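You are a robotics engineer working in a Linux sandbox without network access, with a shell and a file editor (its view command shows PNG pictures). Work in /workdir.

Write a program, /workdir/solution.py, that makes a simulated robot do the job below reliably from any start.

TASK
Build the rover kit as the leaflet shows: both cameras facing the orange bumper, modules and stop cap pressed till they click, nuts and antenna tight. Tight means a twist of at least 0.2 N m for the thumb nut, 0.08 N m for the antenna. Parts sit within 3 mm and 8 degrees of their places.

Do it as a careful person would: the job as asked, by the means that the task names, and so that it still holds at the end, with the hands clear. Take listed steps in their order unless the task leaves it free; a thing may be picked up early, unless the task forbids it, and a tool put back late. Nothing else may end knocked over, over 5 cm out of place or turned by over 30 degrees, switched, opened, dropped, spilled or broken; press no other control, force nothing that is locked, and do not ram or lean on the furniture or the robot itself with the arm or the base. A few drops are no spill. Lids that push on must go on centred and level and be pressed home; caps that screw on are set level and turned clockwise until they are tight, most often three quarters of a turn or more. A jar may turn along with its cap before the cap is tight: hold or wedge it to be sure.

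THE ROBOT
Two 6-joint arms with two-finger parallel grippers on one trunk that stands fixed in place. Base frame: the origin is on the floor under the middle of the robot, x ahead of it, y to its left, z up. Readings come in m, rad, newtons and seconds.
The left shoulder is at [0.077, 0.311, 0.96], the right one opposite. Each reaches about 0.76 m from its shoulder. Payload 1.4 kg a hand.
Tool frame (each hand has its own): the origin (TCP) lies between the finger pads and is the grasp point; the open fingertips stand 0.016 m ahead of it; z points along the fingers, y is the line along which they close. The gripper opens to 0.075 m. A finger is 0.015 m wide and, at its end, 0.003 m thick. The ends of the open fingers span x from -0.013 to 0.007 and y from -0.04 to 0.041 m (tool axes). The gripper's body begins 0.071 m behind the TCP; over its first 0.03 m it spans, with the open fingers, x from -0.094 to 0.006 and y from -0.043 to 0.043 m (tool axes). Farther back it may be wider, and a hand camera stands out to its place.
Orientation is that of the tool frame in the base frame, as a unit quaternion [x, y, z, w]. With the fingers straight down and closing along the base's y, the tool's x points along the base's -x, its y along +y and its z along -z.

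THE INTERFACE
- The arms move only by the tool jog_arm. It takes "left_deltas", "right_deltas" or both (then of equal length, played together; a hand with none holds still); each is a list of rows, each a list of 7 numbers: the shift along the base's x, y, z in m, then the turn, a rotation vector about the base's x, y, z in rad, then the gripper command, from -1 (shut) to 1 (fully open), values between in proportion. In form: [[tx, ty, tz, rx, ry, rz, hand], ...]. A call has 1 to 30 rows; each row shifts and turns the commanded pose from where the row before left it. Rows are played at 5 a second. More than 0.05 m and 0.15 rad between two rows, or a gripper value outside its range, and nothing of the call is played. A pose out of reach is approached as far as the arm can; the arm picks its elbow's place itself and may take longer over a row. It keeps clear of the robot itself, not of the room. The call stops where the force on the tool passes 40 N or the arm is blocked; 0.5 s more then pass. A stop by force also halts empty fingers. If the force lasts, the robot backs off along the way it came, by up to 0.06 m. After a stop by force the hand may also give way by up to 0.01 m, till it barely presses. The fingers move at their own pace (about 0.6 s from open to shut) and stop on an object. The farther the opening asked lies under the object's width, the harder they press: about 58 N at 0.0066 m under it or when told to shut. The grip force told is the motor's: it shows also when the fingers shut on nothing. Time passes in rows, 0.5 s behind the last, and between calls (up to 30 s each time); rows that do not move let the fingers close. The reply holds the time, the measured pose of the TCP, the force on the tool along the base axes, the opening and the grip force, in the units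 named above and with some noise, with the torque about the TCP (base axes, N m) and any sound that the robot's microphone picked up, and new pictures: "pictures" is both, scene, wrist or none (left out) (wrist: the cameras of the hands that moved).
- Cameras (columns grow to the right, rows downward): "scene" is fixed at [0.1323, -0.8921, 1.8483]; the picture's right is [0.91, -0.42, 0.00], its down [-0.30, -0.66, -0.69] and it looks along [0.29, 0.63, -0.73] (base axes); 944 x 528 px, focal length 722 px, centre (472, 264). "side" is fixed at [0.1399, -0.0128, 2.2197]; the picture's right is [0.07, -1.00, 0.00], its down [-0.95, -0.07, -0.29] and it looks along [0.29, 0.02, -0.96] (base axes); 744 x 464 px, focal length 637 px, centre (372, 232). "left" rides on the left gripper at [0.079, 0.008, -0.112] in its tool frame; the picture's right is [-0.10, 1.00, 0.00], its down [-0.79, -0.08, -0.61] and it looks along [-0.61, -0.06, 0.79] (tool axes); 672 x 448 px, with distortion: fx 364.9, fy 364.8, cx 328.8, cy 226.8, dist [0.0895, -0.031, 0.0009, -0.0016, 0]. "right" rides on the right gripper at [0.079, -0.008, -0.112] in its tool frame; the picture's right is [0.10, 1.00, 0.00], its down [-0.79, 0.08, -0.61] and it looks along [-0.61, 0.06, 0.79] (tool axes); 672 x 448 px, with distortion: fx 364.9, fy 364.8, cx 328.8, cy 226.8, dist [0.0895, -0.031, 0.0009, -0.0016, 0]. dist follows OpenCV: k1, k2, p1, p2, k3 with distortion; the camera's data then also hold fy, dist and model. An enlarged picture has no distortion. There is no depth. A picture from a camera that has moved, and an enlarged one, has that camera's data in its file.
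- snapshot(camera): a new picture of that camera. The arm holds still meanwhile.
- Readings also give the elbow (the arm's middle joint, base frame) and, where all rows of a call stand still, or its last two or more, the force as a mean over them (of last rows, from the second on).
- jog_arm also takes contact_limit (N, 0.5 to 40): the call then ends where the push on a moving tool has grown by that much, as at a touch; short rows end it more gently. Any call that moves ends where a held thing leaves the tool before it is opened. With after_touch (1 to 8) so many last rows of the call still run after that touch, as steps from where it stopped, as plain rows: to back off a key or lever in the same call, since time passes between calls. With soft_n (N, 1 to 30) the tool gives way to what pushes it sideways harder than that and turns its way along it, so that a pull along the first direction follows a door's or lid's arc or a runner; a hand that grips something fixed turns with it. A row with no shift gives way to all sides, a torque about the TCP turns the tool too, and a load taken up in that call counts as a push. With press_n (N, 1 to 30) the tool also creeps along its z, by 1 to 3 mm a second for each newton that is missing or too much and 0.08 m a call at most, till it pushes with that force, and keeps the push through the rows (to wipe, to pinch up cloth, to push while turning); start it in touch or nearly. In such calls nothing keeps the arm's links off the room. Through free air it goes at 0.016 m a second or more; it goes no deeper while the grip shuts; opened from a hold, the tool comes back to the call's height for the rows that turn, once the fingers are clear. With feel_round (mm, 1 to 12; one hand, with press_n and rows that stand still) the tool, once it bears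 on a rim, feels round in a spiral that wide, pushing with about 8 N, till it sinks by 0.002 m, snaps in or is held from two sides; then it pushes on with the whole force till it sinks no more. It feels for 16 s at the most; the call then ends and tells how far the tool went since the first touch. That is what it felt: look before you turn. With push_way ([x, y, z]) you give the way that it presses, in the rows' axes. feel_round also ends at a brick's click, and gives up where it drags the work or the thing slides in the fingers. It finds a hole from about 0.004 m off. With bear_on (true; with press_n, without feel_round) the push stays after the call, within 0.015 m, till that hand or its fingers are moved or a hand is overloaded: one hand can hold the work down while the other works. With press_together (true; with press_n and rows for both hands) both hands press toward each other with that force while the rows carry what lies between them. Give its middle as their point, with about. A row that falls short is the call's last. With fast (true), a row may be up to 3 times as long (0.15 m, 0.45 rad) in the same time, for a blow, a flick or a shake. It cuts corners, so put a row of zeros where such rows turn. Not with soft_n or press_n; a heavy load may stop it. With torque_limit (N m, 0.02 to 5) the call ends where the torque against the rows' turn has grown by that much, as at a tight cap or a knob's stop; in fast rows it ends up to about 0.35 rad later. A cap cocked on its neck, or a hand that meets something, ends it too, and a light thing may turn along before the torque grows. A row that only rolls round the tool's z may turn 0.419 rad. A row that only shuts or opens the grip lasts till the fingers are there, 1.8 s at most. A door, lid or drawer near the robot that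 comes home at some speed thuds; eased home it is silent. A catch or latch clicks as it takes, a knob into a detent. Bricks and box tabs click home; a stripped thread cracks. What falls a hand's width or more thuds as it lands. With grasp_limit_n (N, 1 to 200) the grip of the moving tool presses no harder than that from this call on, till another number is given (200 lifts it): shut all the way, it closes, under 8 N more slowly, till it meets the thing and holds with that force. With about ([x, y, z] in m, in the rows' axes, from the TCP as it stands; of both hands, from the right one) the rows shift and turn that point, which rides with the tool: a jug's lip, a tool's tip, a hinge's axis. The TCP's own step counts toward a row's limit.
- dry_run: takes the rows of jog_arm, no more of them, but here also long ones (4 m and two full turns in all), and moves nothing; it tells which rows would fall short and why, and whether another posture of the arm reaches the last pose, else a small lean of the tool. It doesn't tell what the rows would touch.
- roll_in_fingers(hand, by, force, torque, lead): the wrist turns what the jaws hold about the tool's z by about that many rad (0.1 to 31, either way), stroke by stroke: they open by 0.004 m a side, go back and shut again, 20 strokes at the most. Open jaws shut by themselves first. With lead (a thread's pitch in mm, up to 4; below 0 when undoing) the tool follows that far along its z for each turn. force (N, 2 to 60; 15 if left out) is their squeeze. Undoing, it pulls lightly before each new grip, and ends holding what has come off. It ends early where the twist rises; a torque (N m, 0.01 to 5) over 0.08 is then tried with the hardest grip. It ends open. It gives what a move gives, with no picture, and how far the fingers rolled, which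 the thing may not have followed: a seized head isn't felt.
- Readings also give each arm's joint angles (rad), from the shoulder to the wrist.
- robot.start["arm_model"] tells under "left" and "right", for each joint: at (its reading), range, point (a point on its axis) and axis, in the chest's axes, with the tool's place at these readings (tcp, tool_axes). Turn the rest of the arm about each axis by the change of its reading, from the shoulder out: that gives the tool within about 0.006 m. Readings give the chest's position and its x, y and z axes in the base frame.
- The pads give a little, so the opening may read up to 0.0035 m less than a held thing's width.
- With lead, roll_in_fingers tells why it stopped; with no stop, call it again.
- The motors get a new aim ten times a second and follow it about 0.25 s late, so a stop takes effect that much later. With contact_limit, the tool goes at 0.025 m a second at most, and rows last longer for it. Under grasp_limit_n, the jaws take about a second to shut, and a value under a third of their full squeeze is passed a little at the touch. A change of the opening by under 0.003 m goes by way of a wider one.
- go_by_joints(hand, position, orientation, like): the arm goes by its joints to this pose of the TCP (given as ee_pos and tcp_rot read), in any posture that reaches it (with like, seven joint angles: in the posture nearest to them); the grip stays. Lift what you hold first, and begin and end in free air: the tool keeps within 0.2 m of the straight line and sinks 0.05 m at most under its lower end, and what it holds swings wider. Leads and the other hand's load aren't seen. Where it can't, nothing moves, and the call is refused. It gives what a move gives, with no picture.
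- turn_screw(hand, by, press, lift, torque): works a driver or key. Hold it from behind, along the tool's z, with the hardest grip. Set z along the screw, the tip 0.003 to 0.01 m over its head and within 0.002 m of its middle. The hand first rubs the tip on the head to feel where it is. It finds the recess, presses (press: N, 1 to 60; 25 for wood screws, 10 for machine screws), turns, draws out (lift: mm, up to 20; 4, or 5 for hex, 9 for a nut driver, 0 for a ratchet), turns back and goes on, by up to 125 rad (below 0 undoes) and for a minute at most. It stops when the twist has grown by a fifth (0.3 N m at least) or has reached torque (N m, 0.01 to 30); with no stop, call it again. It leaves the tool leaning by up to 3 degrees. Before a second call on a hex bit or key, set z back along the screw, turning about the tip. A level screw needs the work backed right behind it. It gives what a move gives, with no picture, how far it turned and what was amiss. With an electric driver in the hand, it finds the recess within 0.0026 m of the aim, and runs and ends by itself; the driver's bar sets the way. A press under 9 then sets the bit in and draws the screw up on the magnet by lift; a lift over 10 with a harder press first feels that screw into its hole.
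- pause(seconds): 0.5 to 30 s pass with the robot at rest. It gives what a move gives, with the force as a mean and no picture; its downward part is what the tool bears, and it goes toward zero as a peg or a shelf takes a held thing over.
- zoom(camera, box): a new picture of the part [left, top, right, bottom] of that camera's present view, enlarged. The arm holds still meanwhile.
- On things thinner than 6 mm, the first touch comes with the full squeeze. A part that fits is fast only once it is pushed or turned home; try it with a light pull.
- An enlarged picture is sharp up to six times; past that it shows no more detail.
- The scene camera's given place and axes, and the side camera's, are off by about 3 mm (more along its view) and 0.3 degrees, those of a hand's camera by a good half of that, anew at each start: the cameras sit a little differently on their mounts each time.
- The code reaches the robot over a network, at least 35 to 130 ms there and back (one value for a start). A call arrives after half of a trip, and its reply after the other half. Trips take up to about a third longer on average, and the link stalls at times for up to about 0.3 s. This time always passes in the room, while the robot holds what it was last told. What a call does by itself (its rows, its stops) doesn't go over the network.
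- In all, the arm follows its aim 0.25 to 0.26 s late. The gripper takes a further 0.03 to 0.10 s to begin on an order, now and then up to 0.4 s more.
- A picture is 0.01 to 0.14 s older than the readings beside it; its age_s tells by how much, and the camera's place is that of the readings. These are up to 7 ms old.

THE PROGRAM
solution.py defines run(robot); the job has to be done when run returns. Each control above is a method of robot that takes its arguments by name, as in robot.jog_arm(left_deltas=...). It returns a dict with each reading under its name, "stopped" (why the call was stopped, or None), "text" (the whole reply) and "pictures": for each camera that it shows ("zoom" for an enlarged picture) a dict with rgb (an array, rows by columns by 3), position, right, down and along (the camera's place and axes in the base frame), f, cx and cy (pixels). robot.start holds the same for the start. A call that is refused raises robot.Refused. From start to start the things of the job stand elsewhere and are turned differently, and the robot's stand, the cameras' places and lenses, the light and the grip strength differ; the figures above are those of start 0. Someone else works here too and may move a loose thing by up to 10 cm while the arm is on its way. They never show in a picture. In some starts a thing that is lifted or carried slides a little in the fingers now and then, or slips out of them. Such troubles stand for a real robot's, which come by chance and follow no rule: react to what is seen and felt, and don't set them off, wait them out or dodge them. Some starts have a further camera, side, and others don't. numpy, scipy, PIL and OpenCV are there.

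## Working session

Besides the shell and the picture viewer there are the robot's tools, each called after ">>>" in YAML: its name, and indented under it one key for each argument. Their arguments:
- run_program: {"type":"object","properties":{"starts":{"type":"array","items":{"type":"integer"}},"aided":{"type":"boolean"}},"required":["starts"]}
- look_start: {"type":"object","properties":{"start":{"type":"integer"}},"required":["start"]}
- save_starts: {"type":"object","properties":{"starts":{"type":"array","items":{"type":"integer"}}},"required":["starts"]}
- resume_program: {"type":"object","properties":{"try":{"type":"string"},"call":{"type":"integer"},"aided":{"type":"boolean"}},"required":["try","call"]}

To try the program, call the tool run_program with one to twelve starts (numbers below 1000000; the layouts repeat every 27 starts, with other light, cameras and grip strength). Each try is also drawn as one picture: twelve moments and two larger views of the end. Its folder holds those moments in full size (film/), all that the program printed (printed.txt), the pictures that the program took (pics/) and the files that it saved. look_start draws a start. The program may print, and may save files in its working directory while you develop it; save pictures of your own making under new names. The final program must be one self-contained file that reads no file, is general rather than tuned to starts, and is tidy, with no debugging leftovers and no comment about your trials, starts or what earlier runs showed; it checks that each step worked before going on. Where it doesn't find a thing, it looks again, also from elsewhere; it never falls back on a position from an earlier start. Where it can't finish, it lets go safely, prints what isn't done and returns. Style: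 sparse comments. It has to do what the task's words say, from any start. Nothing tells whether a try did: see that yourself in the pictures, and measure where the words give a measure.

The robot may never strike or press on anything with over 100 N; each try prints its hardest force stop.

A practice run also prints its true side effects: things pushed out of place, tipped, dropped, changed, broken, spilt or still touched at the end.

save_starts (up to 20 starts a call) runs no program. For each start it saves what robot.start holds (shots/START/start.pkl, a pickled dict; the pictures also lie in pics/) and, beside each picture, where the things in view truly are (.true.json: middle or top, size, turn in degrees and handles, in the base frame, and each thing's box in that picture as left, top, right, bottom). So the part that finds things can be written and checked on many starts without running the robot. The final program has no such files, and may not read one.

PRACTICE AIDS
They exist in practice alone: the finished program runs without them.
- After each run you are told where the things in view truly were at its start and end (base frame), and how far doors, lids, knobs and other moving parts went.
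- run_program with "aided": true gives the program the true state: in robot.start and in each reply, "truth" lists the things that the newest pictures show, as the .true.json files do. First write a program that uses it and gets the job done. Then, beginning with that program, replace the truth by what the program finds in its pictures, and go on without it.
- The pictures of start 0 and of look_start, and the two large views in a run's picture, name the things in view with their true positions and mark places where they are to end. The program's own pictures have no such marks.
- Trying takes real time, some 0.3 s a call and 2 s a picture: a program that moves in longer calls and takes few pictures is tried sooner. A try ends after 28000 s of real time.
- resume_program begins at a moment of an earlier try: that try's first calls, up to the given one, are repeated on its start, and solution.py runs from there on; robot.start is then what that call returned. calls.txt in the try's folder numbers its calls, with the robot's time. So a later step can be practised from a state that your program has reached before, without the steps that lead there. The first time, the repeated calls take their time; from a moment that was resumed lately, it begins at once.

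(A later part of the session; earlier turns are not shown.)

```bash
cd /workdir; wc -l src/*.py; cat src/a_geom.py src/b_models.py
```

```text
  359 src/a_geom.py
   81 src/b_models.py
  306 src/c_vision.py
  205 src/d_arm.py
  202 src/e_rig.py
  174 src/f_grips.py
  214 src/g_find.py
  346 src/h_work.py
  126 src/i_job.py
 2013 total
"""Builds the rover kit: edge models are fitted to the pictures, and parts are set by sight and by feel."""
import re
from contextlib import suppress
from functools import cached_property, lru_cache

import cv2
import numpy as np
from scipy.sparse.csgraph import dijkstra
from scipy.spatial import ConvexHull
from scipy.spatial.distance import cdist
from scipy.spatial.transform import Rotation

MM = 0.001
DEG = np.pi / 180
UP = np.array([0.0, 0.0, 1.0])
BENCH = 0.74


# ---------------------------------------------------------------- poses

def turn(v):
    x, y, z = v
    a = np.sqrt(x * x + y * y + z * z)
    K = np.array([[0, -z, y], [z, 0, -x], [-y, x, 0]])
    if a < 1e-9:
        return np.eye(3) + K
    return np.eye(3) + np.sin(a) / a * K + (1 - np.cos(a)) / a ** 2 * K @ K


def rotvec(R):
    return Rotation.from_matrix(R).as_rotvec()


def pose(p=(0, 0, 0), R=None):
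    T = np.eye(4)
    T[:3, 3] = p
    if R is not None:
        T[:3, :3] = R
    return T


def flat(x, y, z, yaw=0.0):
    return pose((x, y, z), turn((0, 0, yaw)))


def inv(T):
    return pose(-T[:3, :3].T @ T[:3, 3], T[:3, :3].T)


def twist(d):
    return pose(d[:3], turn(d[3:]))


def untwist(T):
    return np.r_[T[:3, 3], rotvec(T[:3, :3])]


def apply(T, P):
    return np.asarray(P) @ T[:3, :3].T + T[:3, 3]


def shifted(T, d):
    return pose(T[:3, 3] + d, T[:3, :3])


def swung(T, centre, v):
    """T turned by the rotation vector v about a point."""
    return pose(centre, turn(v)) @ pose(-np.asarray(centre)) @ T


def between(A, B, s):
    return pose(A[:3, 3] + s * (B[:3, 3] - A[:3, 3]), turn(s * rotvec(B[:3, :3] @ A[:3, :3].T)) @ A[:3, :3])


def yaw_of(T):
    return np.arctan2(T[1, 0] - T[0, 1], T[0, 0] + T[1, 1])


def lean_of(T):
    return np.arccos(np.clip(T[2, 2], -1, 1))


def wrap(a, period=2 * np.pi):
    return (a + period / 2) % period - period / 2


def unit(v):
    return v / np.maximum(np.linalg.norm(v, axis=-1, keepdims=True), 1e-12)


def spread(side, up, lean, yaw):
    """Standard deviations of a pose, from mm and degrees."""
    return np.array([side * MM, side * MM, up * MM, lean * DEG, lean * DEG, yaw * DEG])


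def adjoint(T):
    A = np.zeros((6, 6))
    A[:3, :3] = A[3:, 3:] = T[:3, :3]
    A[:3, 3:] = np.cross(T[:3, 3], T[:3, :3].T).T
    return A


class Frame:
    def __init__(self, local=None, parent=None):
        self.local = np.eye(4) if local is None else local
        self.parent = parent
        self.gain = np.eye(6)

    @property
    def T(self):
        return self.local if self.parent is None else self.parent.T @ self.local

    def chain(self):
        return [self] + (self.parent.chain() if self.parent else [])

    def put(self, T):
        self.local = T if self.parent is None else inv(self.parent.T) @ T

    def nudge(self, d):
        self.local = self.local @ twist(d)


class Body(Frame):
    def __init__(self, name, model, local=None, parent=None):
        super().__init__(local, parent)
        self.name, self.model = name, model


class Belief:
    """One joint Gaussian over the errors of all frames: cameras, arms and parts."""

    def __init__(self):
        self.frames, self.P = [], np.zeros((0, 0))

    def at(self, frame):
        if frame not in self.frames:
            self.frames.append(frame)
            self.P = np.pad(self.P, (0, 6))
        i = 6 * self.frames.index(frame)
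        return slice(i, i + 6)

    def loosen(self, frame, sigma, keep=1.0, axes=None):
        s = self.at(frame)
        self.P[s] *= keep
        self.P[:, s] *= keep
        self.widen([frame], np.diag(sigma) if axes is None else adjoint(inv(frame.T) @ axes) * sigma)

    def widen(self, frames, A):
        """Adds independent errors; each column tells how one of them moves the frames."""
        s = np.r_[tuple(self.at(f) for f in frames)]
        self.P[np.ix_(s, s)] += A @ A.T

    def relative(self, frame, other):
        """Maps the errors of all frames to that of one frame as seen from another."""
        A, back = np.zeros((6, len(self.P))), inv(frame.T)
        for sign, end in ((1, frame), (-1, other)):
            for f in end.chain() if end else []:
                if f in self.frames:
                    A[:, self.at(f)] += sign * adjoint(back @ f.T) @ f.gain
        return A

    def doubt(self, frame, other):
        A = self.relative(frame, other)
        return np.sqrt(np.maximum(np.diag(A @ self.P @ A.T), 0))

    def attach(self, frame, parent):
        s, A, T = self.at(frame), self.relative(frame, parent), frame.T
        self.P[s] = A @ self.P
        self.P[:, s] = self.P @ A.T
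        frame.parent = parent
        frame.put(T)

    def nudge(self, step):
        for frame, d in zip(self.frames, step.reshape(-1, 6)):
            frame.nudge(d)

    def know(self, frame, local, sigma):
        """Takes in that the frame has this place on its parent, within sigma along its own axes."""
        s = self.at(frame)
        K = self.P[:, s] @ np.linalg.inv(self.P[s, s] + np.diag(sigma ** 2))
        self.nudge(K @ untwist(inv(frame.local) @ local))
        self.P = self.P - K @ self.P[s]
        self.P = (self.P + self.P.T) / 2

    def save(self):
        return self.P.copy(), [(f, dict(vars(f))) for f in self.frames]

    def restore(self, saved):
        self.P, self.frames = saved[0].copy(), [f for f, _ in saved[1]]
        for f, state in saved[1]:
            vars(f).update(state)


# ---------------------------------------------------------------- models (given in mm)

class Solid:
    def __init__(self, corners, colour):
        self.corners = np.asarray(corners, float) * MM
        hull = ConvexHull(self.corners)
        self.planes = hull.equations[np.unique(hull.equations.round(6), axis=0, return_index=True)[1]]
        self.rims = [np.delete(face, k) for i, face in enumerate(hull.simplices) for k, j in enumerate(hull.neighbors[i])
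                     if i < j and hull.equations[i, :3] @ hull.equations[j, :3] < 0.9999]
        self.middle = (self.corners.min(0) + self.corners.max(0)) / 2
        self.radius = np.linalg.norm(self.corners - self.middle, axis=1).max()
        self.tone = np.full(3, np.nan) if colour is None else tone_of(np.array(colour, np.float32))


def tone_of(rgb):
    return np.log(rgb.astype(np.float32) + 14)


class Model:
    """Convex solids that hide things, with the edges that a camera may see."""

    def __init__(self):
        self.solids, self.cones = [], []
        self.points, self.ways = np.zeros((0, 3)), np.zeros((0, 3))

    def hull(self, corners, colour):
        self.solids.append(Solid(corners, colour))
        self.corners = np.vstack([s.corners for s in self.solids])
        self.middle = (self.corners.min(0) + self.corners.max(0)) / 2
        self.radius = np.linalg.norm(self.corners - self.middle, axis=1).max()
        return self

    @cached_property
    def skin(self):
        """Points along the edges of the solids."""
        lines = [s.corners[pair] for s in self.solids for pair in s.rims]
        points = np.vstack([np.linspace(a, b, int(np.linalg.norm(b - a) / (3.5 * MM)) + 2) for a, b in lines])
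        return points[np.unique(np.round(points / (2.5 * MM)), axis=0, return_index=True)[1]]

    def distance(self, points, most):
        points = points[np.all((points > self.corners.min(0) - most) & (points < self.corners.max(0) + most), 1)]
        for s in self.solids if len(points) else []:
            near = points[((points - s.middle) ** 2).sum(1) < (s.radius + max(most, 0)) ** 2]
            if len(near):
                most = min(most, (near @ s.planes[:, :3].T + s.planes[:, 3]).max(1).min())
        return most

    def edge(self, points, ways):
        self.points = np.vstack([self.points, points * MM])
        self.ways = np.vstack([self.ways, unit(ways)])

    def line(self, a, b):
        a, b = np.array(a, float), np.array(b, float)
        n = max(1, int(np.linalg.norm(b - a) / 2 - 0.3))
        self.edge(a + (np.arange(n)[:, None] + 1) / (n + 1) * (b - a), np.tile(b - a, (n, 1)))

    def loop(self, corners):
        for a, b in zip(corners, corners[1:] + corners[:1]):
            self.line(a, b)

    def arc(self, x, y, z, r, start=0, end=360):
        n = max(16, int(r * (end - start) * DEG / 2))
        a = (start + (np.arange(n) + 0.5) / n * (end - start)) * DEG
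        c, s = np.cos(a), np.sin(a)
        self.edge(np.c_[x + r * c, y + r * s, z + 0 * a], np.c_[-s, c, 0 * a])

    def lens(self, x, y, z, r):
        a = np.linspace(0, 2 * np.pi, max(16, int(np.pi * r)), endpoint=False)
        self.edge(np.c_[x + r * np.cos(a), y + 0 * a, z + r * np.sin(a)], np.c_[-np.sin(a), 0 * a, np.cos(a)])

    def prism(self, outline, low, high, colour, edges='lhs'):
        for mark, z in (('l', low), ('h', high)):
            if mark in edges:
                self.loop([(x, y, z) for x, y in outline])
        if 's' in edges:
            for x, y in outline:
                self.line((x, y, low), (x, y, high))
        return self.hull([(x, y, z) for x, y in outline for z in (low, high)], colour)

    def box(self, x, y, long, wide, low, high, colour, edges='lhs'):
        return self.prism(oblong(x, y, long, wide), low, high, colour, edges)

    def tray(self, x, y, long, wide, wall, low, high, colour):
        for s in (-1, 1):
            self.box(x + s * (long - wall) / 2, y, wall, wide, low, high, colour, '')
            self.box(x, y + s * (wide - wall) / 2, long, wall, low, high, colour, '')
        for less in (0, 2 * wall):
            for z in (low, high):
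                self.loop([(a, b, z) for a, b in oblong(x, y, long - less, wide - less)])
        for a, b in oblong(x, y, long, wide):
            self.line((a, b, low), (a, b, high))
        return self

    def drum(self, x, y, r, low, high, colour, edges='lhs', top=None):
        top = r if top is None else top
        a = np.arange(0, 2 * np.pi, np.pi / (24 if r > 40 else 10))
        for mark, z, radius in (('l', low, r), ('h', high, top)):
            if mark in edges:
                self.arc(x, y, z, radius)
        if 's' in edges:
            self.cones.append(np.array([x, y, r, top, low, high]) * MM)
        return self.hull(np.vstack([np.c_[x + k * np.cos(a), y + k * np.sin(a), z + 0 * a]
                                    for k, z in ((r, low), (top, high))]), colour)

    def outline(self, eye):
        """Edge points and directions, with the silhouettes of round solids as seen from eye."""
        points, ways = [self.points], [self.ways]
        for x, y, r, top, low, high in self.cones:
            n = max(1, int((high - low) / (2 * MM) - 0.3))
            s = (np.arange(n) + 1) / (n + 1)
            at_eye = r + (top - r) * (eye[2] - low) / (high - low)
            c = at_eye / max(np.hypot(eye[0] - x, eye[1] - y), 1e-9)
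            if abs(c) < 1:
                for side in (-1, 1):
                    a = np.arctan2(eye[1] - y, eye[0] - x) + side * np.arccos(c)
                    A = np.array([x + r * np.cos(a), y + r * np.sin(a), low])
                    B = np.array([x + top * np.cos(a), y + top * np.sin(a), high])
                    points.append(A + s[:, None] * (B - A))
                    ways.append(np.tile(unit(B - A), (n, 1)))
        return np.vstack(points), np.vstack(ways)


def oblong(x, y, long, wide):
    return [(x + a * long / 2, y + b * wide / 2) for a, b in ((-1, -1), (1, -1), (1, 1), (-1, 1))]


def cast(bodies, eye, rays, inset=0.0):
    """Distance to the first solid along each ray, its tone and its number (-1: none)."""
    depth = np.full(len(rays), np.inf)
    tone = np.full((len(rays), 3), np.nan)
    which = np.full(len(rays), -1)
    for b, body in enumerate(bodies):
        T = body.T
        o, local = (eye - T[:3, 3]) @ T[:3, :3], rays @ T[:3, :3]
        m = body.model.middle - o
        if not np.any(m @ m - (local @ m) ** 2 < body.model.radius ** 2):
            continue
        for s, solid in enumerate(body.model.solids):
            m = solid.middle - o
            k = np.flatnonzero(m @ m - (local @ m) ** 2 < solid.radius ** 2)
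            if not len(k):
                continue
            rate = local[k] @ solid.planes[:, :3].T
            rate[np.abs(rate) < 1e-12] = 1e-12
            t = -(solid.planes[:, :3] @ o + solid.planes[:, 3] + inset) / rate
            enter, leave = np.where(rate < 0, t, -np.inf).max(1), np.where(rate > 0, t, np.inf).min(1)
            hit = (enter < leave) & (enter > 0) & (enter < depth[k])
            k = k[hit]
            depth[k], tone[k], which[k] = enter[hit], solid.tone, 100 * b + s
    return depth, tone, which


def clearance(movers, others, most=0.02):
    """The least distance between two sets of bodies, up to most."""
    others = [(b.model, b.T) for b in others]
    for body in movers:
        a, back = body.model, inv(body.T)
        for b, T in others:
            T = back @ T
            if np.linalg.norm(apply(T, b.middle) - a.middle) < a.radius + b.radius + most:
                most = b.distance(apply(inv(T), a.skin), most)
                if b.radius < 0.25:
                    most = a.distance(apply(T, b.skin), most)
    return most


BLACK, SLATE, WOOD, GREEN = (44, 46, 42), (81, 86, 81), (166, 140, 87), (140, 155, 125)
BRASS, ORANGE, BLUE, RED = (135, 105, 28), (175, 95, 30), (38, 68, 125), (155, 47, 38)
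YELLOW, LEAF, WHITE, FINGER = (185, 160, 33), (52, 110, 63), (185, 190, 172), (52, 53, 47)
SILVER = (150, 154, 139)

POSTS = ((-74, -22), (74, -22), (0, 78))
POST_TOP = 160
MASS = {'driver': 0.035, 'battery': 0.105, 'short spacer': 0.012, 'plywood deck': 0.135, 'stereo camera': 0.075, 'computer': 0.08,
        'long spacer': 0.02, 'top deck': 0.17, 'nut': 0.03, 'stop cap': 0.01, 'lidar': 0.08, 'antenna': 0.015, 'mast': 0.03}


def base_model():
    m = Model().drum(0, 0, 97.5, 16.4, 48.3, BLACK).tray(0, -35, 77, 45.4, 2.9, 48.3, 58.5, BLACK)
    m.box(0, 30, 31.3, 7.4, 48.3, 56.2, BLACK)
    rim = [(100.5 * np.cos(a), 100.5 * np.sin(a)) for a in np.linspace(-152, -28, 13) * DEG]
    m.prism(rim, 20.1, 40.5, ORANGE, '')
    for z in (20.1, 40.5):
        m.arc(0, 0, z, 100.5, -152, -28)
    for x, y in rim[::12]:
        m.line((x, y, 20.1), (x, y, 40.5))
    for x, y in POSTS:
        m.drum(x, y, 3.93, 48.3, 144, None, 's').drum(x, y, 3.8, 144, 157.5, None, 's')
        m.drum(x, y, 3.8, 157.5, POST_TOP, None, 'h', 2.5)
    return m


def deck_model(colour):
    m = Model().prism([(99.9 * np.cos(a), 99.9 * np.sin(a)) for a in (np.arange(8) + 0.5) * np.pi / 4], 0.1, 4.7, colour, 'lh')
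    for x, y in POSTS:
        m.arc(x, y, 4.7, 4.6)
    return m


def kit_models():
    ply = deck_model(WOOD).tray(0, 20, 84, 58, 2.9, 4.7, 16.7, BLACK).box(0, -63.8, 23.4, 7.6, 4.7, 11.6, BLACK)
    top = deck_model(SLATE).drum(0, -40, 13.8, 4.7, 15.7, BLACK).drum(0, 26, 6.9, 4.7, 12, BLACK)
    top.tray(-46, 40, 21.5, 21.5, 2.9, 4.7, 22.4, BLACK)
    top.drum(46, 40, 4.8, 4.7, 8.4, BRASS).drum(46, 40, 2.35, 8.4, 16, BRASS, 'hs')
    short, long = Model().drum(0, 0, 8.85, 0, 36, BLUE), Model().drum(0, 0, 8.85, 0, 50, None)
    short.arc(0, 0, 36, 4.3)
    long.arc(0, 0, 50, 4.3)
    nut = Model().drum(0, 0, 7.75, 0, 5.6, BRASS, 'ls').drum(0, 0, 12.6, 5.6, 16, BRASS)
    nut.arc(0, 0, 16, 3.9)
    stereo = Model().box(0, 0, 87.4, 23.4, 0.3, 25.7, SILVER).box(0, -12, 82, 0.6, 3.8, 22.2, BLACK, '')
    stereo.loop([(x, -12.3, z) for x, z in oblong(0, 13, 82, 18.4)])
    for x, r in ((-29.2, 6), (0, 3.3), (29.2, 6)):
        stereo.lens(x, -12.7, 13, r)
    mast = Model().box(0, 0, 13.4, 13.4, 0, 83, None, 'ls').box(0, 0, 39.4, 21.5, 83, 100.5, WHITE)
    mast.lens(0, -11.5, 91.5, 6.5)
    antenna = Model().drum(0, 0, 8.2, 0, 10.6, BRASS).drum(0, 0, 8.2, 10.6, 34, BLACK, 's')
    antenna.drum(0, 0, 8.2, 34, 39.5, BLACK, 's', 4.9).drum(0, 0, 4.9, 39.5, 87.5, BLACK, 'hs', 3.7)
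    lidar = Model().drum(0, 0, 26.7, 0, 20, BLACK).drum(0, 0, 23.8, 20, 29.7, BLACK, 's').drum(0, 0, 25.2, 29.7, 36.1, BLUE)
    return {
        'base': base_model(), 'plywood deck': ply, 'top deck': top, 'short spacer': short, 'long spacer': long,
        'nut': nut, 'stereo camera': stereo, 'mast': mast, 'antenna': antenna, 'lidar': lidar,
        'battery': Model().box(0, 0, 68, 36, 1, 25, YELLOW),
        'computer': Model().box(0, 0, 74.2, 48.2, 0.9, 25.1, LEAF),
        'driver': Model().box(0, 0, 49.4, 33.4, 0.3, 15.5, RED).box(0, 0, 26, 22, 15.5, 25, None, ''),
        'stop cap': Model().drum(0, 0, 10.6, 0, 11.8, YELLOW, 'ls').drum(0, 0, 14.6, 11.8, 20.5, RED, 'ls')
        .drum(0, 0, 14.6, 20.5, 22, RED, '', 10).drum(0, 0, 10, 22, 23, RED, '', 2),
        'rack': Model().box(0, 0, 374.3, 51.6, 0, 8, WOOD).tray(161.5, 0, 20.5, 20.5, 3, 8, 22.5, WOOD),
        'bars': Model().box(-45, 0, 9, 118, 0, 16, None, '').box(45, 0, 9, 118, 0, 16, None, ''),
    }


@lru_cache(None)
def gripper_model(opening, tips=True):
    m = Model()
    for s in (-1, 1):
        def at(x, y, z):
            return x, s * (opening / MM / 2 + y), z
        waist = [at(x, y, -12) for x in (7, -31) for y in (1, 7)]
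        root = [at(x, y, -42) for x in (7, -60) for y in (2.3, 19.5)]
        if tips:
            m.hull([at(x, y, 16.5) for x in (7, -6) for y in (0, 3)] + waist, FINGER)
        m.hull(waist + root, FINGER)
        m.hull(root + [at(x, y, z) for x in (7, -94) for y in (3, 27) for z in (-54, -72)], FINGER)
    m.box(-44, 0, 102, 87, -87, -64, FINGER, '').drum(-44, 0, 29, -215, -87, FINGER, '')
    return m.box(30, 0, 100, 26, -130, -120, FINGER, '').box(91, 0, 22, 40, -139, -114, FINGER, '')
```

```bash
cd /workdir; cat src/c_vision.py src/d_arm.py
```

```text
# ---------------------------------------------------------------- pictures and fitting

def camera_pose(pic):
    u, _, vt = np.linalg.svd(np.c_[pic['right'], pic['down'], pic['along']])
    return pose(pic['position'], u @ vt)


class View:
    """An enlarged picture (these have no distortion), and the frame of the camera that took it."""

    def __init__(self, pic, frame, gain=1.0):
        self.frame, self.f, self.rgb = frame, float(pic['f']), pic['rgb']
        self.centre = np.array([pic['cx'], pic['cy']]) - 0.5
        self.size = np.array(self.rgb.shape[1::-1])
        self.image = cv2.GaussianBlur(np.float32(self.rgb * np.float32(gain)), (0, 0), 0.6)
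        self.slopes = {}

    def balance(self):
        """The gain that gives the bench its usual colour, or None if too little of it shows."""
        grid = np.stack(np.meshgrid(np.linspace(0.42, 0.8, 40), np.linspace(-0.5, 0.45, 90), [BENCH]), -1).reshape(-1, 3)
        uv, z = self.project(grid)
        uv = uv[self.inside(uv) & (z > 0.05)]
        if len(uv) < 300:
            return None
        rgb = sample(self.image, uv[None])[0]
        t = tone_of(rgb)
        green = t[:, 1] - (t[:, 0] + t[:, 2]) / 2
        bench = (green > 0.05) & (green < 0.3) & (t.mean(1) > 4.3) & (t[:, 1] - t[:, 0] > -0.06)
        return (np.array(GREEN) / np.median(rgb[bench], 0)).astype(np.float32) if bench.sum() > 150 else None

    def project(self, X):
        c = apply(inv(self.frame.T), X)
        return self.f * c[..., :2] / np.maximum(c[..., 2:], 1e-3) + self.centre, c[..., 2]

    def rays(self, uv):
        return unit(np.c_[(uv - self.centre) / self.f, np.ones(len(uv))]) @ self.frame.T[:3, :3].T

    def inside(self, uv):
        return ((uv > 3) & (uv < self.size - 4)).all(-1)

    def slope(self, blur):
        if blur not in self.slopes:
            soft = cv2.GaussianBlur(tone_of(self.image), (0, 0), blur)
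            self.slopes[blur] = [blur * 2.5 * g for g in np.gradient(soft, axis=(1, 0))]
        return self.slopes[blur]


def sample(image, uv):
    uv = uv.astype(np.float32)
    return cv2.remap(image, uv[..., 0], uv[..., 1], cv2.INTER_LINEAR, borderMode=cv2.BORDER_REPLICATE)


def hue_first(d):
    """A difference of tones with its brightness, which shading changes, played down."""
    return d - 0.55 * d.mean(-1, keepdims=True)


def strength(step, expect):
    """From 0 to 1: how well steps of tone across edges agree with the expected ones."""
    size = np.linalg.norm(step, axis=-1)
    sure = np.clip((np.linalg.norm(expect, axis=-1) - 0.15) / 0.25, 0, 1)
    agree = np.clip(0.3 + (unit(hue_first(step)) * unit(expect)).sum(-1), 0.03, 1)
    return size ** 2 / (size ** 2 + (0.12 + 0.2 * sure) ** 2) * (0.6 * (1 - sure) + sure * agree)


class Edges:
    """The visible edge points of one body in one view."""

    def __init__(self, view, body, scene, gap=4.0):
        self.view, self.body = view, body
        T, eye = body.T, view.frame.T[:3, 3]
        P, W = body.model.outline(apply(inv(T), eye))
        X = apply(T, P)
        uv, z = view.project(X)
        along = view.project(X + MM * W @ T[:3, :3].T)[0] - uv
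        scale = view.f * MM / np.maximum(z, 1e-3)
        length = np.linalg.norm(along, axis=1)
        keep = (z > 0.03) & view.inside(uv) & (length > 0.15 * scale)
        share = np.cumsum(np.where(keep, np.minimum(1, 2 * length / gap), 0))
        keep &= np.diff(np.floor(np.r_[0, share + 1e-6])) > 0
        self.points = P[keep]
        if not keep.any():
            return
        uv, scale, along = uv[keep], scale[keep], unit(along[keep])
        normal = along[:, ::-1] * (-1, 1)
        others = [b for b in scene if b is not body] + [body]
        seen = cast(others, eye, view.rays(uv), 0.25 * MM)[0] > np.linalg.norm(X[keep] - eye, axis=1) - 0.2 * MM
        self.points, uv, self.normal, self.scale = self.points[seen], uv[seen], normal[seen], scale[seen]
        aside = self.normal * np.maximum(1.0, 0.6 * self.scale)[:, None]
        rays = view.rays(np.vstack([uv - aside, uv + aside]))
        _, tone, which = cast(others, eye, rays)
        ground = eye + rays * ((BENCH - eye[2]) / np.minimum(rays[:, 2], -1e-6))[:, None]
        tone[(which < 0) & (ground[:, 0] > 0.4) & (ground[:, 0] < 0.8)] = tone_of(np.array(GREEN))
        n = len(uv)
        self.expect = hue_first(np.nan_to_num(tone[n:] - tone[:n]))
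        self.border = which[:n] != which[n:]

    def __len__(self):
        return len(self.points)

    def place(self):
        return self.view.project(apply(self.body.T, self.points))[0]

    def jacobian(self):
        """How the points move in the picture with a twist of the body: n x 2 x 6."""
        T = inv(self.view.frame.T) @ self.body.T
        c = apply(T, self.points)
        a = self.view.f / c[:, 2, None, None] * (T[:2, :3] - (c[:, :2] / c[:, 2:])[:, :, None] * T[2, :3])
        return np.concatenate([a, np.cross(self.points[:, None], a)], axis=2)

    def measure(self, reach):
        """Notes the likeliest edges within reach pixels across each point."""
        self.start = self.place()
        s = np.arange(-reach - 2, reach + 3.0)
        line = self.start[:, None] + s[:, None] * self.normal[:, None]
        along = (self.normal[:, ::-1] * (1, -1))[:, None]
        rgb = sum(sample(self.view.image, line + k * along) for k in (-1.5, 0, 1.5)) / 3
        tone = tone_of(rgb)
        good = strength(tone[:, 2:] - tone[:, :-2], self.expect[:, None] * 0.999)[:, 1:-1]
        rise = np.linalg.norm(rgb[:, 2:] - rgb[:, :-2], axis=2)
        a, b, c = rise[:, :-2], rise[:, 1:-1], rise[:, 2:]
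        good = np.where((b >= a) & (b > c) & self.view.inside(line[:, 2:-2]), good, 0)
        where = s[2:-2] + 0.5 * (a - c) / np.minimum(a - 2 * b + c, -1e-6)
        best = np.argsort(-good, axis=1)[:, :5]
        self.found, self.good = np.take_along_axis(where, best, 1), np.take_along_axis(good, best, 1)

    def match(self, slack):
        """Offsets to the measured edges, how far each is believed, and their noise."""
        noise = np.hypot(0.5, 0.25 * self.scale)
        d = self.found - ((self.place() - self.start) * self.normal).sum(1)[:, None]
        w = self.good * np.exp(-0.5 * np.minimum(d ** 2 / (noise ** 2 + slack ** 2)[:, None], 60))
        total = w.sum(1)
        return (w * d).sum(1) / (total + 1e-12), total / (total + 0.12), noise

    def evidence(self, slack):
        """Information on the body's pose, capped for the errors that all of its edges share."""
        d, weight, noise = self.match(slack)
        J = (self.jacobian() * self.normal[:, :, None]).sum(1)
        w = 0.3 * weight / (noise ** 2 + 0.3 * slack ** 2)
        H, g = J.T @ (w[:, None] * J), J.T @ (w * d)
        middle = self.points.mean(0)
        sight = apply(inv(self.body.T), self.view.frame.T[:3, 3]) - middle
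        size = np.ptp(self.points, axis=0).max() + 5 * MM
        bias = 0.06 * MM + 0.1 * MM / self.scale.mean()
        A = adjoint(pose(middle)) * np.r_[[bias] * 3, [2 * bias / size] * 3]
        depth = np.r_[sight, 0, 0, 0] * 2 * bias / size
        cap = np.linalg.inv(np.eye(6) + H @ (A @ A.T + np.outer(depth, depth)))
        return cap @ H, cap @ g

    def support(self):
        return self.match(0.6)[1]


def search(belief, edges, tries=1200):
    """Coarse alignment: draws errors in the directions that show most, and keeps to the best."""
    stride = max(1, sum(map(len, edges)) // 250)
    moves = [e.jacobian()[::stride] @ belief.relative(e.body, e.view.frame) for e in edges]
    total = sum(map(len, moves))
    J = np.concatenate(moves).reshape(2 * total, -1) / np.sqrt(total)
    size, ways = np.linalg.eigh(J @ belief.P @ J.T)
    main = np.flatnonzero(size > 1.2 ** 2)[-7:]
    if size[-1] < 2.5 ** 2:
        return np.zeros(len(belief.P))
    basis = belief.P @ J.T @ ways[:, main] / np.sqrt(size[main])
    moves = [m @ basis for m in moves]
    rng = np.random.default_rng(0)
    draws, width = 1.3 * rng.normal(size=(tries * len(main) // 6, len(main))), 1.0
    draws[0] = 0
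    for _ in range(5):
        score = -0.002 * (draws ** 2).sum(1)
        for e, m in zip(edges, moves):
            normal = e.normal[::stride]
            reach = width * np.sqrt((m ** 2).sum((1, 2)).mean())
            blur = min((1.5, 2.5, 4.0, 6.0), key=lambda b: abs(b - reach / 5))
            uv = e.place()[::stride] + (draws @ m.reshape(-1, len(main)).T).reshape(len(draws), -1, 2)
            gx, gy = (sample(g, uv) for g in e.view.slope(blur))
            across = gx * normal[:, :1] + gy * normal[:, 1:]
            skew = np.abs(gx * normal[:, 1:] - gy * normal[:, :1]).sum(-1) / (np.abs(across).sum(-1) + 1e-3)
            score += (strength(across, e.expect[::stride]) / (1 + 4 * skew ** 2) * e.view.inside(uv)).sum(1) / total
        best = draws[np.argsort(-score)[:12]]
        width *= 0.5
        n = 50 * len(main)
        draws = best[rng.integers(0, 12, n)] + rng.normal(size=(n, len(main))) * width * 0.6
        draws[:12] = best
    return basis @ best[0]


def fit(belief, views, bodies, scene, tries=1200):
    """Updates the belief so that the bodies' edges lie on those in the views; returns the edges."""
    def gather():
        return [e for e in (Edges(v, b, scene) for v in views for b in bodies) if len(e) > 5]

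    edges = gather()
    if not edges:
        return []
    P, x = belief.P, search(belief, edges, tries)
    belief.nudge(x)
    for span in (8, 4):
        edges = gather() if x.any() else edges
        for e in edges:
            e.measure(span)
        maps = [belief.relative(e.body, e.view.frame) for e in edges]
        for slack in np.geomspace(span / 2.5, 0.4, 5):
            H, g = np.zeros_like(P), np.zeros(len(P))
            for e, A in zip(edges, maps):
                h, b = e.evidence(slack)
                H += A.T @ h @ A
                g += A.T @ b
            s = np.flatnonzero(np.diag(H))
            K = P[:, s] @ np.linalg.inv(np.eye(len(s)) + H[np.ix_(s, s)] @ P[np.ix_(s, s)])
            step = K @ (g + H @ x)[s] - x
            belief.nudge(step)
            x = x + step
    P = P - K @ H[s] @ P
    belief.P = (P + P.T) / 2
    return edges


def support(edges, body=None):
    """The share of outline points that lie on an edge of the picture, and their number."""
    values = [e.support()[e.border] for e in edges if body is None or e.body is body]
    values = np.concatenate(values) if values else np.zeros(0)
    return (values.mean() if len(values) else 0.0), len(values)


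class Camera:
    def __init__(self, name, pic, frame):
        self.name, self.frame, self.f = name, frame, pic['f']
        self.centre, self.size = np.array([pic['cx'], pic['cy']]), np.array(pic['rgb'].shape[1::-1])
        self.dist, self.gain = pic.get('dist', (0, 0)), None

    def box(self, point, size):
        """The part of the picture that shows a ball of this size round a point."""
        c = apply(inv(self.frame.T), point)
        xy = c[:2] / max(c[2], 0.02)
        r = min(xy @ xy, 1.5)
        half = self.size / 2 / np.clip(self.size[1] * max(c[2], 0.02) / (self.f * size), 1, 6)
        uv = np.clip(self.centre + self.f * xy * (1 + self.dist[0] * r + self.dist[1] * r * r), half, self.size - half)
        return [int(round(x)) for x in (*(uv - half), *(uv + half))]


# ---------------------------------------------------------------- finding things on the bench

ROUND = ('short spacer', 'long spacer', 'nut', 'lidar', 'stop cap', 'antenna')
CELL = 2.5 * MM
PLAN = np.stack(np.meshgrid(np.arange(0.33, 0.88, CELL), np.arange(-0.56, 0.58, CELL), indexing='ij'), -1)

# colour, its tolerance in hue and brightness, the height, length and width (mm; no width: round) of its face, its foot
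LOOKS = {
    'base': (BLACK, 0.10, 0.36, 45, 190, None, 0),
    'plywood deck': (WOOD, 0.12, 0.3, 21, 185, None, 16),
    'top deck': (SLATE, 0.07, 0.18, 21, 185, None, 16),
    'rack': (WOOD, 0.14, 0.35, 8, 380, 48, 0),
    'battery': (YELLOW, 0.25, 0.35, 26, 70, 38, 0),
    'computer': (LEAF, 0.16, 0.45, 26, 76, 50, 0),
    'driver': (RED, 0.3, 0.45, 16, 50, 34, 0),
    'stereo camera': (SILVER, 0.045, 0.9, 26, 88, 24, 0),
    'lidar': (BLUE, 0.22, 0.45, 42, 48, None, 0),
    'stop cap': (RED, 0.3, 0.45, 20, 31, None, 0),
    'nut': (BRASS, 0.25, 0.45, 16, 26, None, 0),
    'short spacer': (BLUE, 0.25, 0.5, 28, 20, None, 0),
    'long spacer': (SILVER, 0.06, 0.5, 42, 20, None, 0),
    'antenna': (BLACK, 0.12, 0.35, 25, 18, None, 0),
    'mast': (WHITE, 0.06, 0.25, 100, 40, 22, 0),
}


def likeness(tone, name):
    colour, hue, light = LOOKS[name][:3]
    d = tone - tone_of(np.array(colour))
    level = d.mean(-1)
    return np.exp(-0.5 * (((d - level[..., None]) ** 2).sum(-1) / hue ** 2 + (level / light) ** 2))


def candidates(views, name, known, count=8):
    """Poses on the bench where colour and outline suit the thing and no known part shows, best first."""
    height, long, wide, foot = LOOKS[name][3:]
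    X = np.dstack([PLAN, np.full(PLAN.shape[:2], BENCH + height * MM)])
    like = np.zeros(PLAN.shape[:2], np.float32)
    for view in views:
        uv, z = view.project(X)
        seen = view.inside(uv) & (z > 0.05)
        like[seen] = likeness(tone_of(sample(view.image, uv)), name)[seen]
        seen &= like > 0.03
        like[seen] *= cast(known, view.frame.T[:3, 3], view.rays(uv[seen]), -MM)[2] < 0
    n = int((long / 2 + 30) * MM / CELL)
    a, b = np.mgrid[-n:n + 1, -n:n + 1] * CELL / MM
    yaws = np.radians(np.arange(-180, 0, 3 if name == 'rack' else 10) if wide else [-90])
    yaws = yaws[np.abs(yaws + np.pi / 2) < 0.5] if name == 'rack' else yaws
    scores = []
    for yaw in yaws:
        u, v = a * np.cos(yaw) + b * np.sin(yaw), b * np.cos(yaw) - a * np.sin(yaw)
        out = np.maximum(np.abs(u) - long / 2, np.abs(v) - wide / 2) if wide else np.hypot(u, v) - long / 2
        inner, ring = out < 0, (out > 2) & (out < 22)
        scores.append(cv2.filter2D(like.astype(np.float32), -1, (inner / inner.sum() - ring / ring.sum()).astype(np.float32)))
    best, at = np.max(scores, 0) * np.where((PLAN[..., 0] < 0.81) & (PLAN[..., 1] > -0.43), 1, 0.3), np.argmax(scores, 0)
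    found = []
    for _ in range(count):
        i, j = np.unravel_index(np.argmax(best), best.shape)
        if best[i, j] < 0.06:
            break
        found.append(flat(*PLAN[i, j], BENCH + foot * MM, yaws[at[i, j]]))
        best[np.linalg.norm(PLAN - PLAN[i, j], axis=2) < min(0.75 * long, 60) * MM] = 0
    return found


# ---------------------------------------------------------------- the arms

# With all joints at zero the upper arm stands upright and the fingers point ahead.
JOINT_STEPS = np.array([[0, 0, 0], [0.02, 0, 0], [0, 0, 0.264], [0.245, 0, 0.06], [0.0739, 0, 0], [0, 0, 0]])
JOINT_AXES = np.array([[0, 0, 1], [0, 1, 0], [0, 1, 0], [0, 1, 0], [0, 0, 1], [1, 0, 0]], float)
AHEAD = np.array([[0, 0, 1], [0, 1, 0], [-1, 0, 0]], float)
WRIST = np.array([-0.044, 0, -0.1664])
LOWEST = np.array([-1.6, -1.535, -1.25, -1.535, -1.535, -2.059])
HIGHEST = np.array([1.6, 2.059, 1.483, 1.535, 1.535, 2.059])
STIFFNESS = np.array([80, 80, 80, 10, 10, 10.0])
FRICTION = np.array([2.0, 7.2, 4.5, 4.4, 3.2, 3.0]) * 1e-3
FLEX = np.array([0, 1.0, 0.5, 4.5, 8.5, 0]) * 1e-3
OFFSETS = np.array([8, 8, 10, 32, 28, 65]) * 1e-3
USUAL = np.array([0, 0.75, -0.3, 1.12, 0, 0])
PLAY = 2.1e-3
OPEN = 0.075
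MOST_OFF = spread(8, 12, 1.5, 1.5)
LIMBS = (Model().box(0, 0, 80, 90, -40, 305, FINGER, ''),
         Model().hull([(x, y, z + h) for x, z in ((-40, 20), (275, 60)) for y in (-35, 35) for h in (-35, 35)], FINGER),
         Model().box(38, 0, 135, 70, -30, 75, FINGER, ''))


def aim(heading, tilt, roll=0.0):
    """Tool orientation: fingers tilted from straight down toward a heading, then rolled."""
    return turn((0, 0, heading)) @ turn((0, np.pi / 2 - tilt, 0)) @ AHEAD @ turn((0, 0, roll))


def links(q):
    """The frame of each link at its joint, from the arm's root."""
    T, frames = np.eye(4), []
    for step, axis, angle in zip(JOINT_STEPS, JOINT_AXES, q):
        T = T @ pose(step, turn(axis * angle))
        frames.append(T)
    return np.array(frames)


def forward(q):
    """The tool's pose, and each joint's point and axis."""
    frames = links(q)
    return frames[-1] @ pose(-AHEAD @ WRIST, AHEAD), frames[:, :3, 3], np.einsum('nij,nj->ni', frames[:, :3, :3], JOINT_AXES)


def jacobian(q):
    T, points, axes = forward(q)
    return np.vstack([np.cross(axes, T[:3, 3] - points).T, axes.T])


def inverse(T):
    """Joint angles with the elbow up; it is straight for a pose out of reach."""
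    w = apply(T, WRIST)
    heading = np.arctan2(w[1], w[0])
    R = turn((0, 0, -heading)) @ T[:3, :3] @ AHEAD.T
    pitch, side = np.arctan2(-R[2, 0], R[0, 0]), np.arcsin(np.clip(R[1, 0], -1, 1))
    pitch += 2 * np.pi * (pitch < -np.pi / 2)
    r, z = np.hypot(w[0], w[1]) - 0.02 - 0.0739 * np.cos(pitch), w[2] + 0.0739 * np.sin(pitch)
    upper, fore = 0.264, np.hypot(0.245, 0.06)
    c = (r * r + z * z - upper ** 2 - fore ** 2) / (2 * upper * fore)
    bend = np.arccos(np.clip(c, -1, 1))
    shoulder = np.arctan2(r, z) - np.arctan2(fore * np.sin(bend), upper + fore * np.cos(bend))
    elbow = bend - np.arctan2(0.245, 0.06)
    return np.array([heading, shoulder, elbow, pitch - shoulder - elbow, side, np.arctan2(-R[1, 2], R[1, 1])])


def sag(q):
    T, points, axes = forward(q)
    return FLEX * (np.cross(apply(T, (-0.035, 0, -0.1)) - points, -7.85 * UP) * axes).sum(1)


def gap(A, B):
    """The shift and the rotation vector, in base axes, that lead from one pose to another."""
    return np.r_[B[:3, 3] - A[:3, 3], rotvec(B[:3, :3] @ A[:3, :3].T)]


def displaced(T, d):
    return pose(T[:3, 3] + d[:3], turn(d[3:]) @ T[:3, :3])


def steps(A, B, step, angle=0.12):
    d = gap(A, B)
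    n = int(max(1, np.ceil(np.linalg.norm(d[:3]) / step), np.ceil(np.linalg.norm(d[3:]) / angle)))
    return [between(A, B, (i + 1) / n) for i in range(n)]


class Flange(Frame):
    """The tool's place by the joints; its errors are the joints' offsets."""

    def __init__(self, root):
        super().__init__(parent=root)
        self.offsets = np.zeros(6)

    def bend(self, angles):
        self.angles = angles
        self.local = forward(angles + self.offsets)[0]
        self.gain = adjoint(pose(R=self.local[:3, :3].T)) @ jacobian(angles + self.offsets)

    def nudge(self, d):
        self.offsets = self.offsets + d
        self.bend(self.angles)


class Hand:
    def __init__(self, side, start, belief):
        self.side, self.belief, self.sign = side, belief, 1 if side == 'left' else -1
        self.origin = pose(np.array(start['chest position']) + (0.06, 0.3 * self.sign, 0))
        self.root = Frame(self.origin.copy())
        self.flange = Flange(self.root)
        self.tool = Body('gripper', None, parent=self.flange)
        self.q, self.play, self.held, self.span = None, 0.0, None, 0.0
        self.note(start)
        self.mount = inv(self.origin @ forward(self.q)[0]) @ camera_pose(start['pictures'][side])
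        self.camera = Frame(self.mount.copy(), self.tool)
        self.grip = OPEN
        self.stopped()
        self.mistrust(1)
        belief.loosen(self.camera, spread(1.5, 1.5, 0.18, 0.18))
        belief.loosen(self.tool, spread(0.4, 0.4, 0.12, 0.12))

    @property
    def T(self):
        return self.tool.T

    def mistrust(self, scale):
        """Allows for offsets in the joints. They turn the tool, but hardly shift it in the usual posture."""
        A = np.diag(OFFSETS * (1, 1, 1, scale, scale, scale ** 0.5))
        self.belief.widen([self.root, self.flange], np.vstack([-jacobian(USUAL)[:3] @ A, np.zeros((3, 6)), A]))
        self.belief.loosen(self.root, spread(2.5 * scale, 2 * scale, 0.5, 0.2), axes=self.origin @ pose(forward(USUAL)[0][:3, 3]))

    def note(self, reply):
        """Takes in the readings; the pose refines the coarser joint angles."""
        def read(name):
            return np.array(reply[f'{self.side}_{name}'])

        q = read('joint angles')[[0, 1, 3, 4, 5, 6]] - (0, 0, np.pi / 2, 0, np.pi / 2, 0)
        q *= (-self.sign, 1, 1, 1, self.sign, -self.sign)
        weight = np.array([5, 5, 5, 0.4, 0.4, 0.4])
        J = weight[:, None] * jacobian(q)
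        d = gap(self.origin @ forward(q)[0], pose(read('ee_pos'), Rotation.from_quat(read('tcp_rot')).as_matrix()))
        self.moved(q + np.linalg.solve(J.T @ J + np.eye(6), J.T @ (weight * d)))
        self.width = float(read('grip_width'))
        self.tool.model = gripper_model(round(self.width, 3))

    def moved(self, q):
        if self.q is not None:
            self.play = np.clip(self.play - (q - self.q)[0], -PLAY, PLAY)
            way = np.abs(q - self.q).max()
            if way > 0.003:
                keep = np.exp(-way / 0.6)
                self.tool.local = twist(keep * untwist(self.tool.local))
                self.belief.loosen(self.tool, np.sqrt(1 - keep ** 2) * spread(0.5, 0.5, 0.12, 0.12), keep)
                self.belief.loosen(self.tool, np.r_[np.zeros(5), 0.3 * PLAY], axes=self.origin)
        self.q = q
        self.flange.bend(q + sag(q) + (self.play, 0, 0, 0, 0, 0))

    def joints(self, T):
        """The joint angles that truly put the tool there, and the room left to their limits."""
        true = inverse(inv(self.root.T) @ T @ inv(self.tool.local))
        q = true - self.flange.offsets
        q = q - sag(q)
        return q, min((q - LOWEST).min(), (HIGHEST - q).min(), true[2] - LOWEST[2]) - 0.02

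    def shape(self, T=None, width=None):
        """The arm and what it holds as solids: as it stands, or with the tool at T."""
        q = self.q if T is None else self.joints(T)[0]
        T = self.T if T is None else T
        bodies = [Body('gripper', gripper_model(round(self.width if width is None else width, 3)), T)]
        bodies += [Body('limb', m, self.origin @ frame) for m, frame in zip(LIMBS, links(q)[1:])]
        return bodies + ([Body(self.held.name, self.held.model, T @ self.held.local)] if self.held else [])

    def orders(self, path, push=None, paced=True):
        """Poses to command along a path, ahead of it by friction, by play and by what loads (force, torque) bend."""
        last, play, orders = self.q + (self.play, 0, 0, 0, 0, 0), self.play, []
        for T, load in zip(path, np.broadcast_to(0.0 if push is None else push, (len(path), 6))):
            q = self.joints(T)[0]
            if self.held:
                weight = 9.81 * MASS[self.held.name] * UP
                load = load + np.r_[weight, np.cross(apply(T @ self.held.local, self.held.model.middle) - T[:3, 3], weight)]
            self.lead = np.clip(self.lead + (q - last) / 0.001, -1, 1)
            play = np.clip(play - (q - last)[0] * PLAY / 0.001, -PLAY, PLAY)
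            self.aimed = q - (play, 0, 0, 0, 0, 0)
            ahead = self.aimed + self.lead * FRICTION + jacobian(q).T @ load / STIFFNESS
            # An outstretched arm sways if its elbow has to hurry.
            n = 1 + int(paced * abs(q - last)[2] / np.interp(min(q[2], last[2]), (-0.85, -0.2), (0.055, 0.25)))
            orders += [displaced(forward(ahead + (last - q) * i / n)[0], -self.offset) for i in range(n)][::-1]
            last = q
        return orders

    def rows(self, orders):
        """Rows for a list of poses to command; a number among them sets the grip."""
        rows = []
        for order in orders:
            if np.isscalar(order):
                self.grip, order = order, self.order
            d = gap(self.order, order)
            n = int(max(1, np.ceil(np.linalg.norm(d[:3]) / 0.0495), np.ceil(np.linalg.norm(d[3:]) / 0.148)))
            rows += [[*map(float, d / n), float(np.clip(2 * self.grip / OPEN - 1, -1, 1))]] * n
            self.order = order
        return rows

    def learn(self):
        """After a move through free air: how far the tool comes to rest off its orders."""
        miss = gap(forward(self.aimed)[0], forward(self.q)[0])
        self.offset = np.clip(self.offset + np.interp(self.q[2], (-1.05, -0.75), (0.15, 0.45)) * miss, -MOST_OFF, MOST_OFF)

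    def stopped(self):
        self.order, self.offset, self.lead = forward(self.q)[0], np.zeros(6), np.zeros(6)
```

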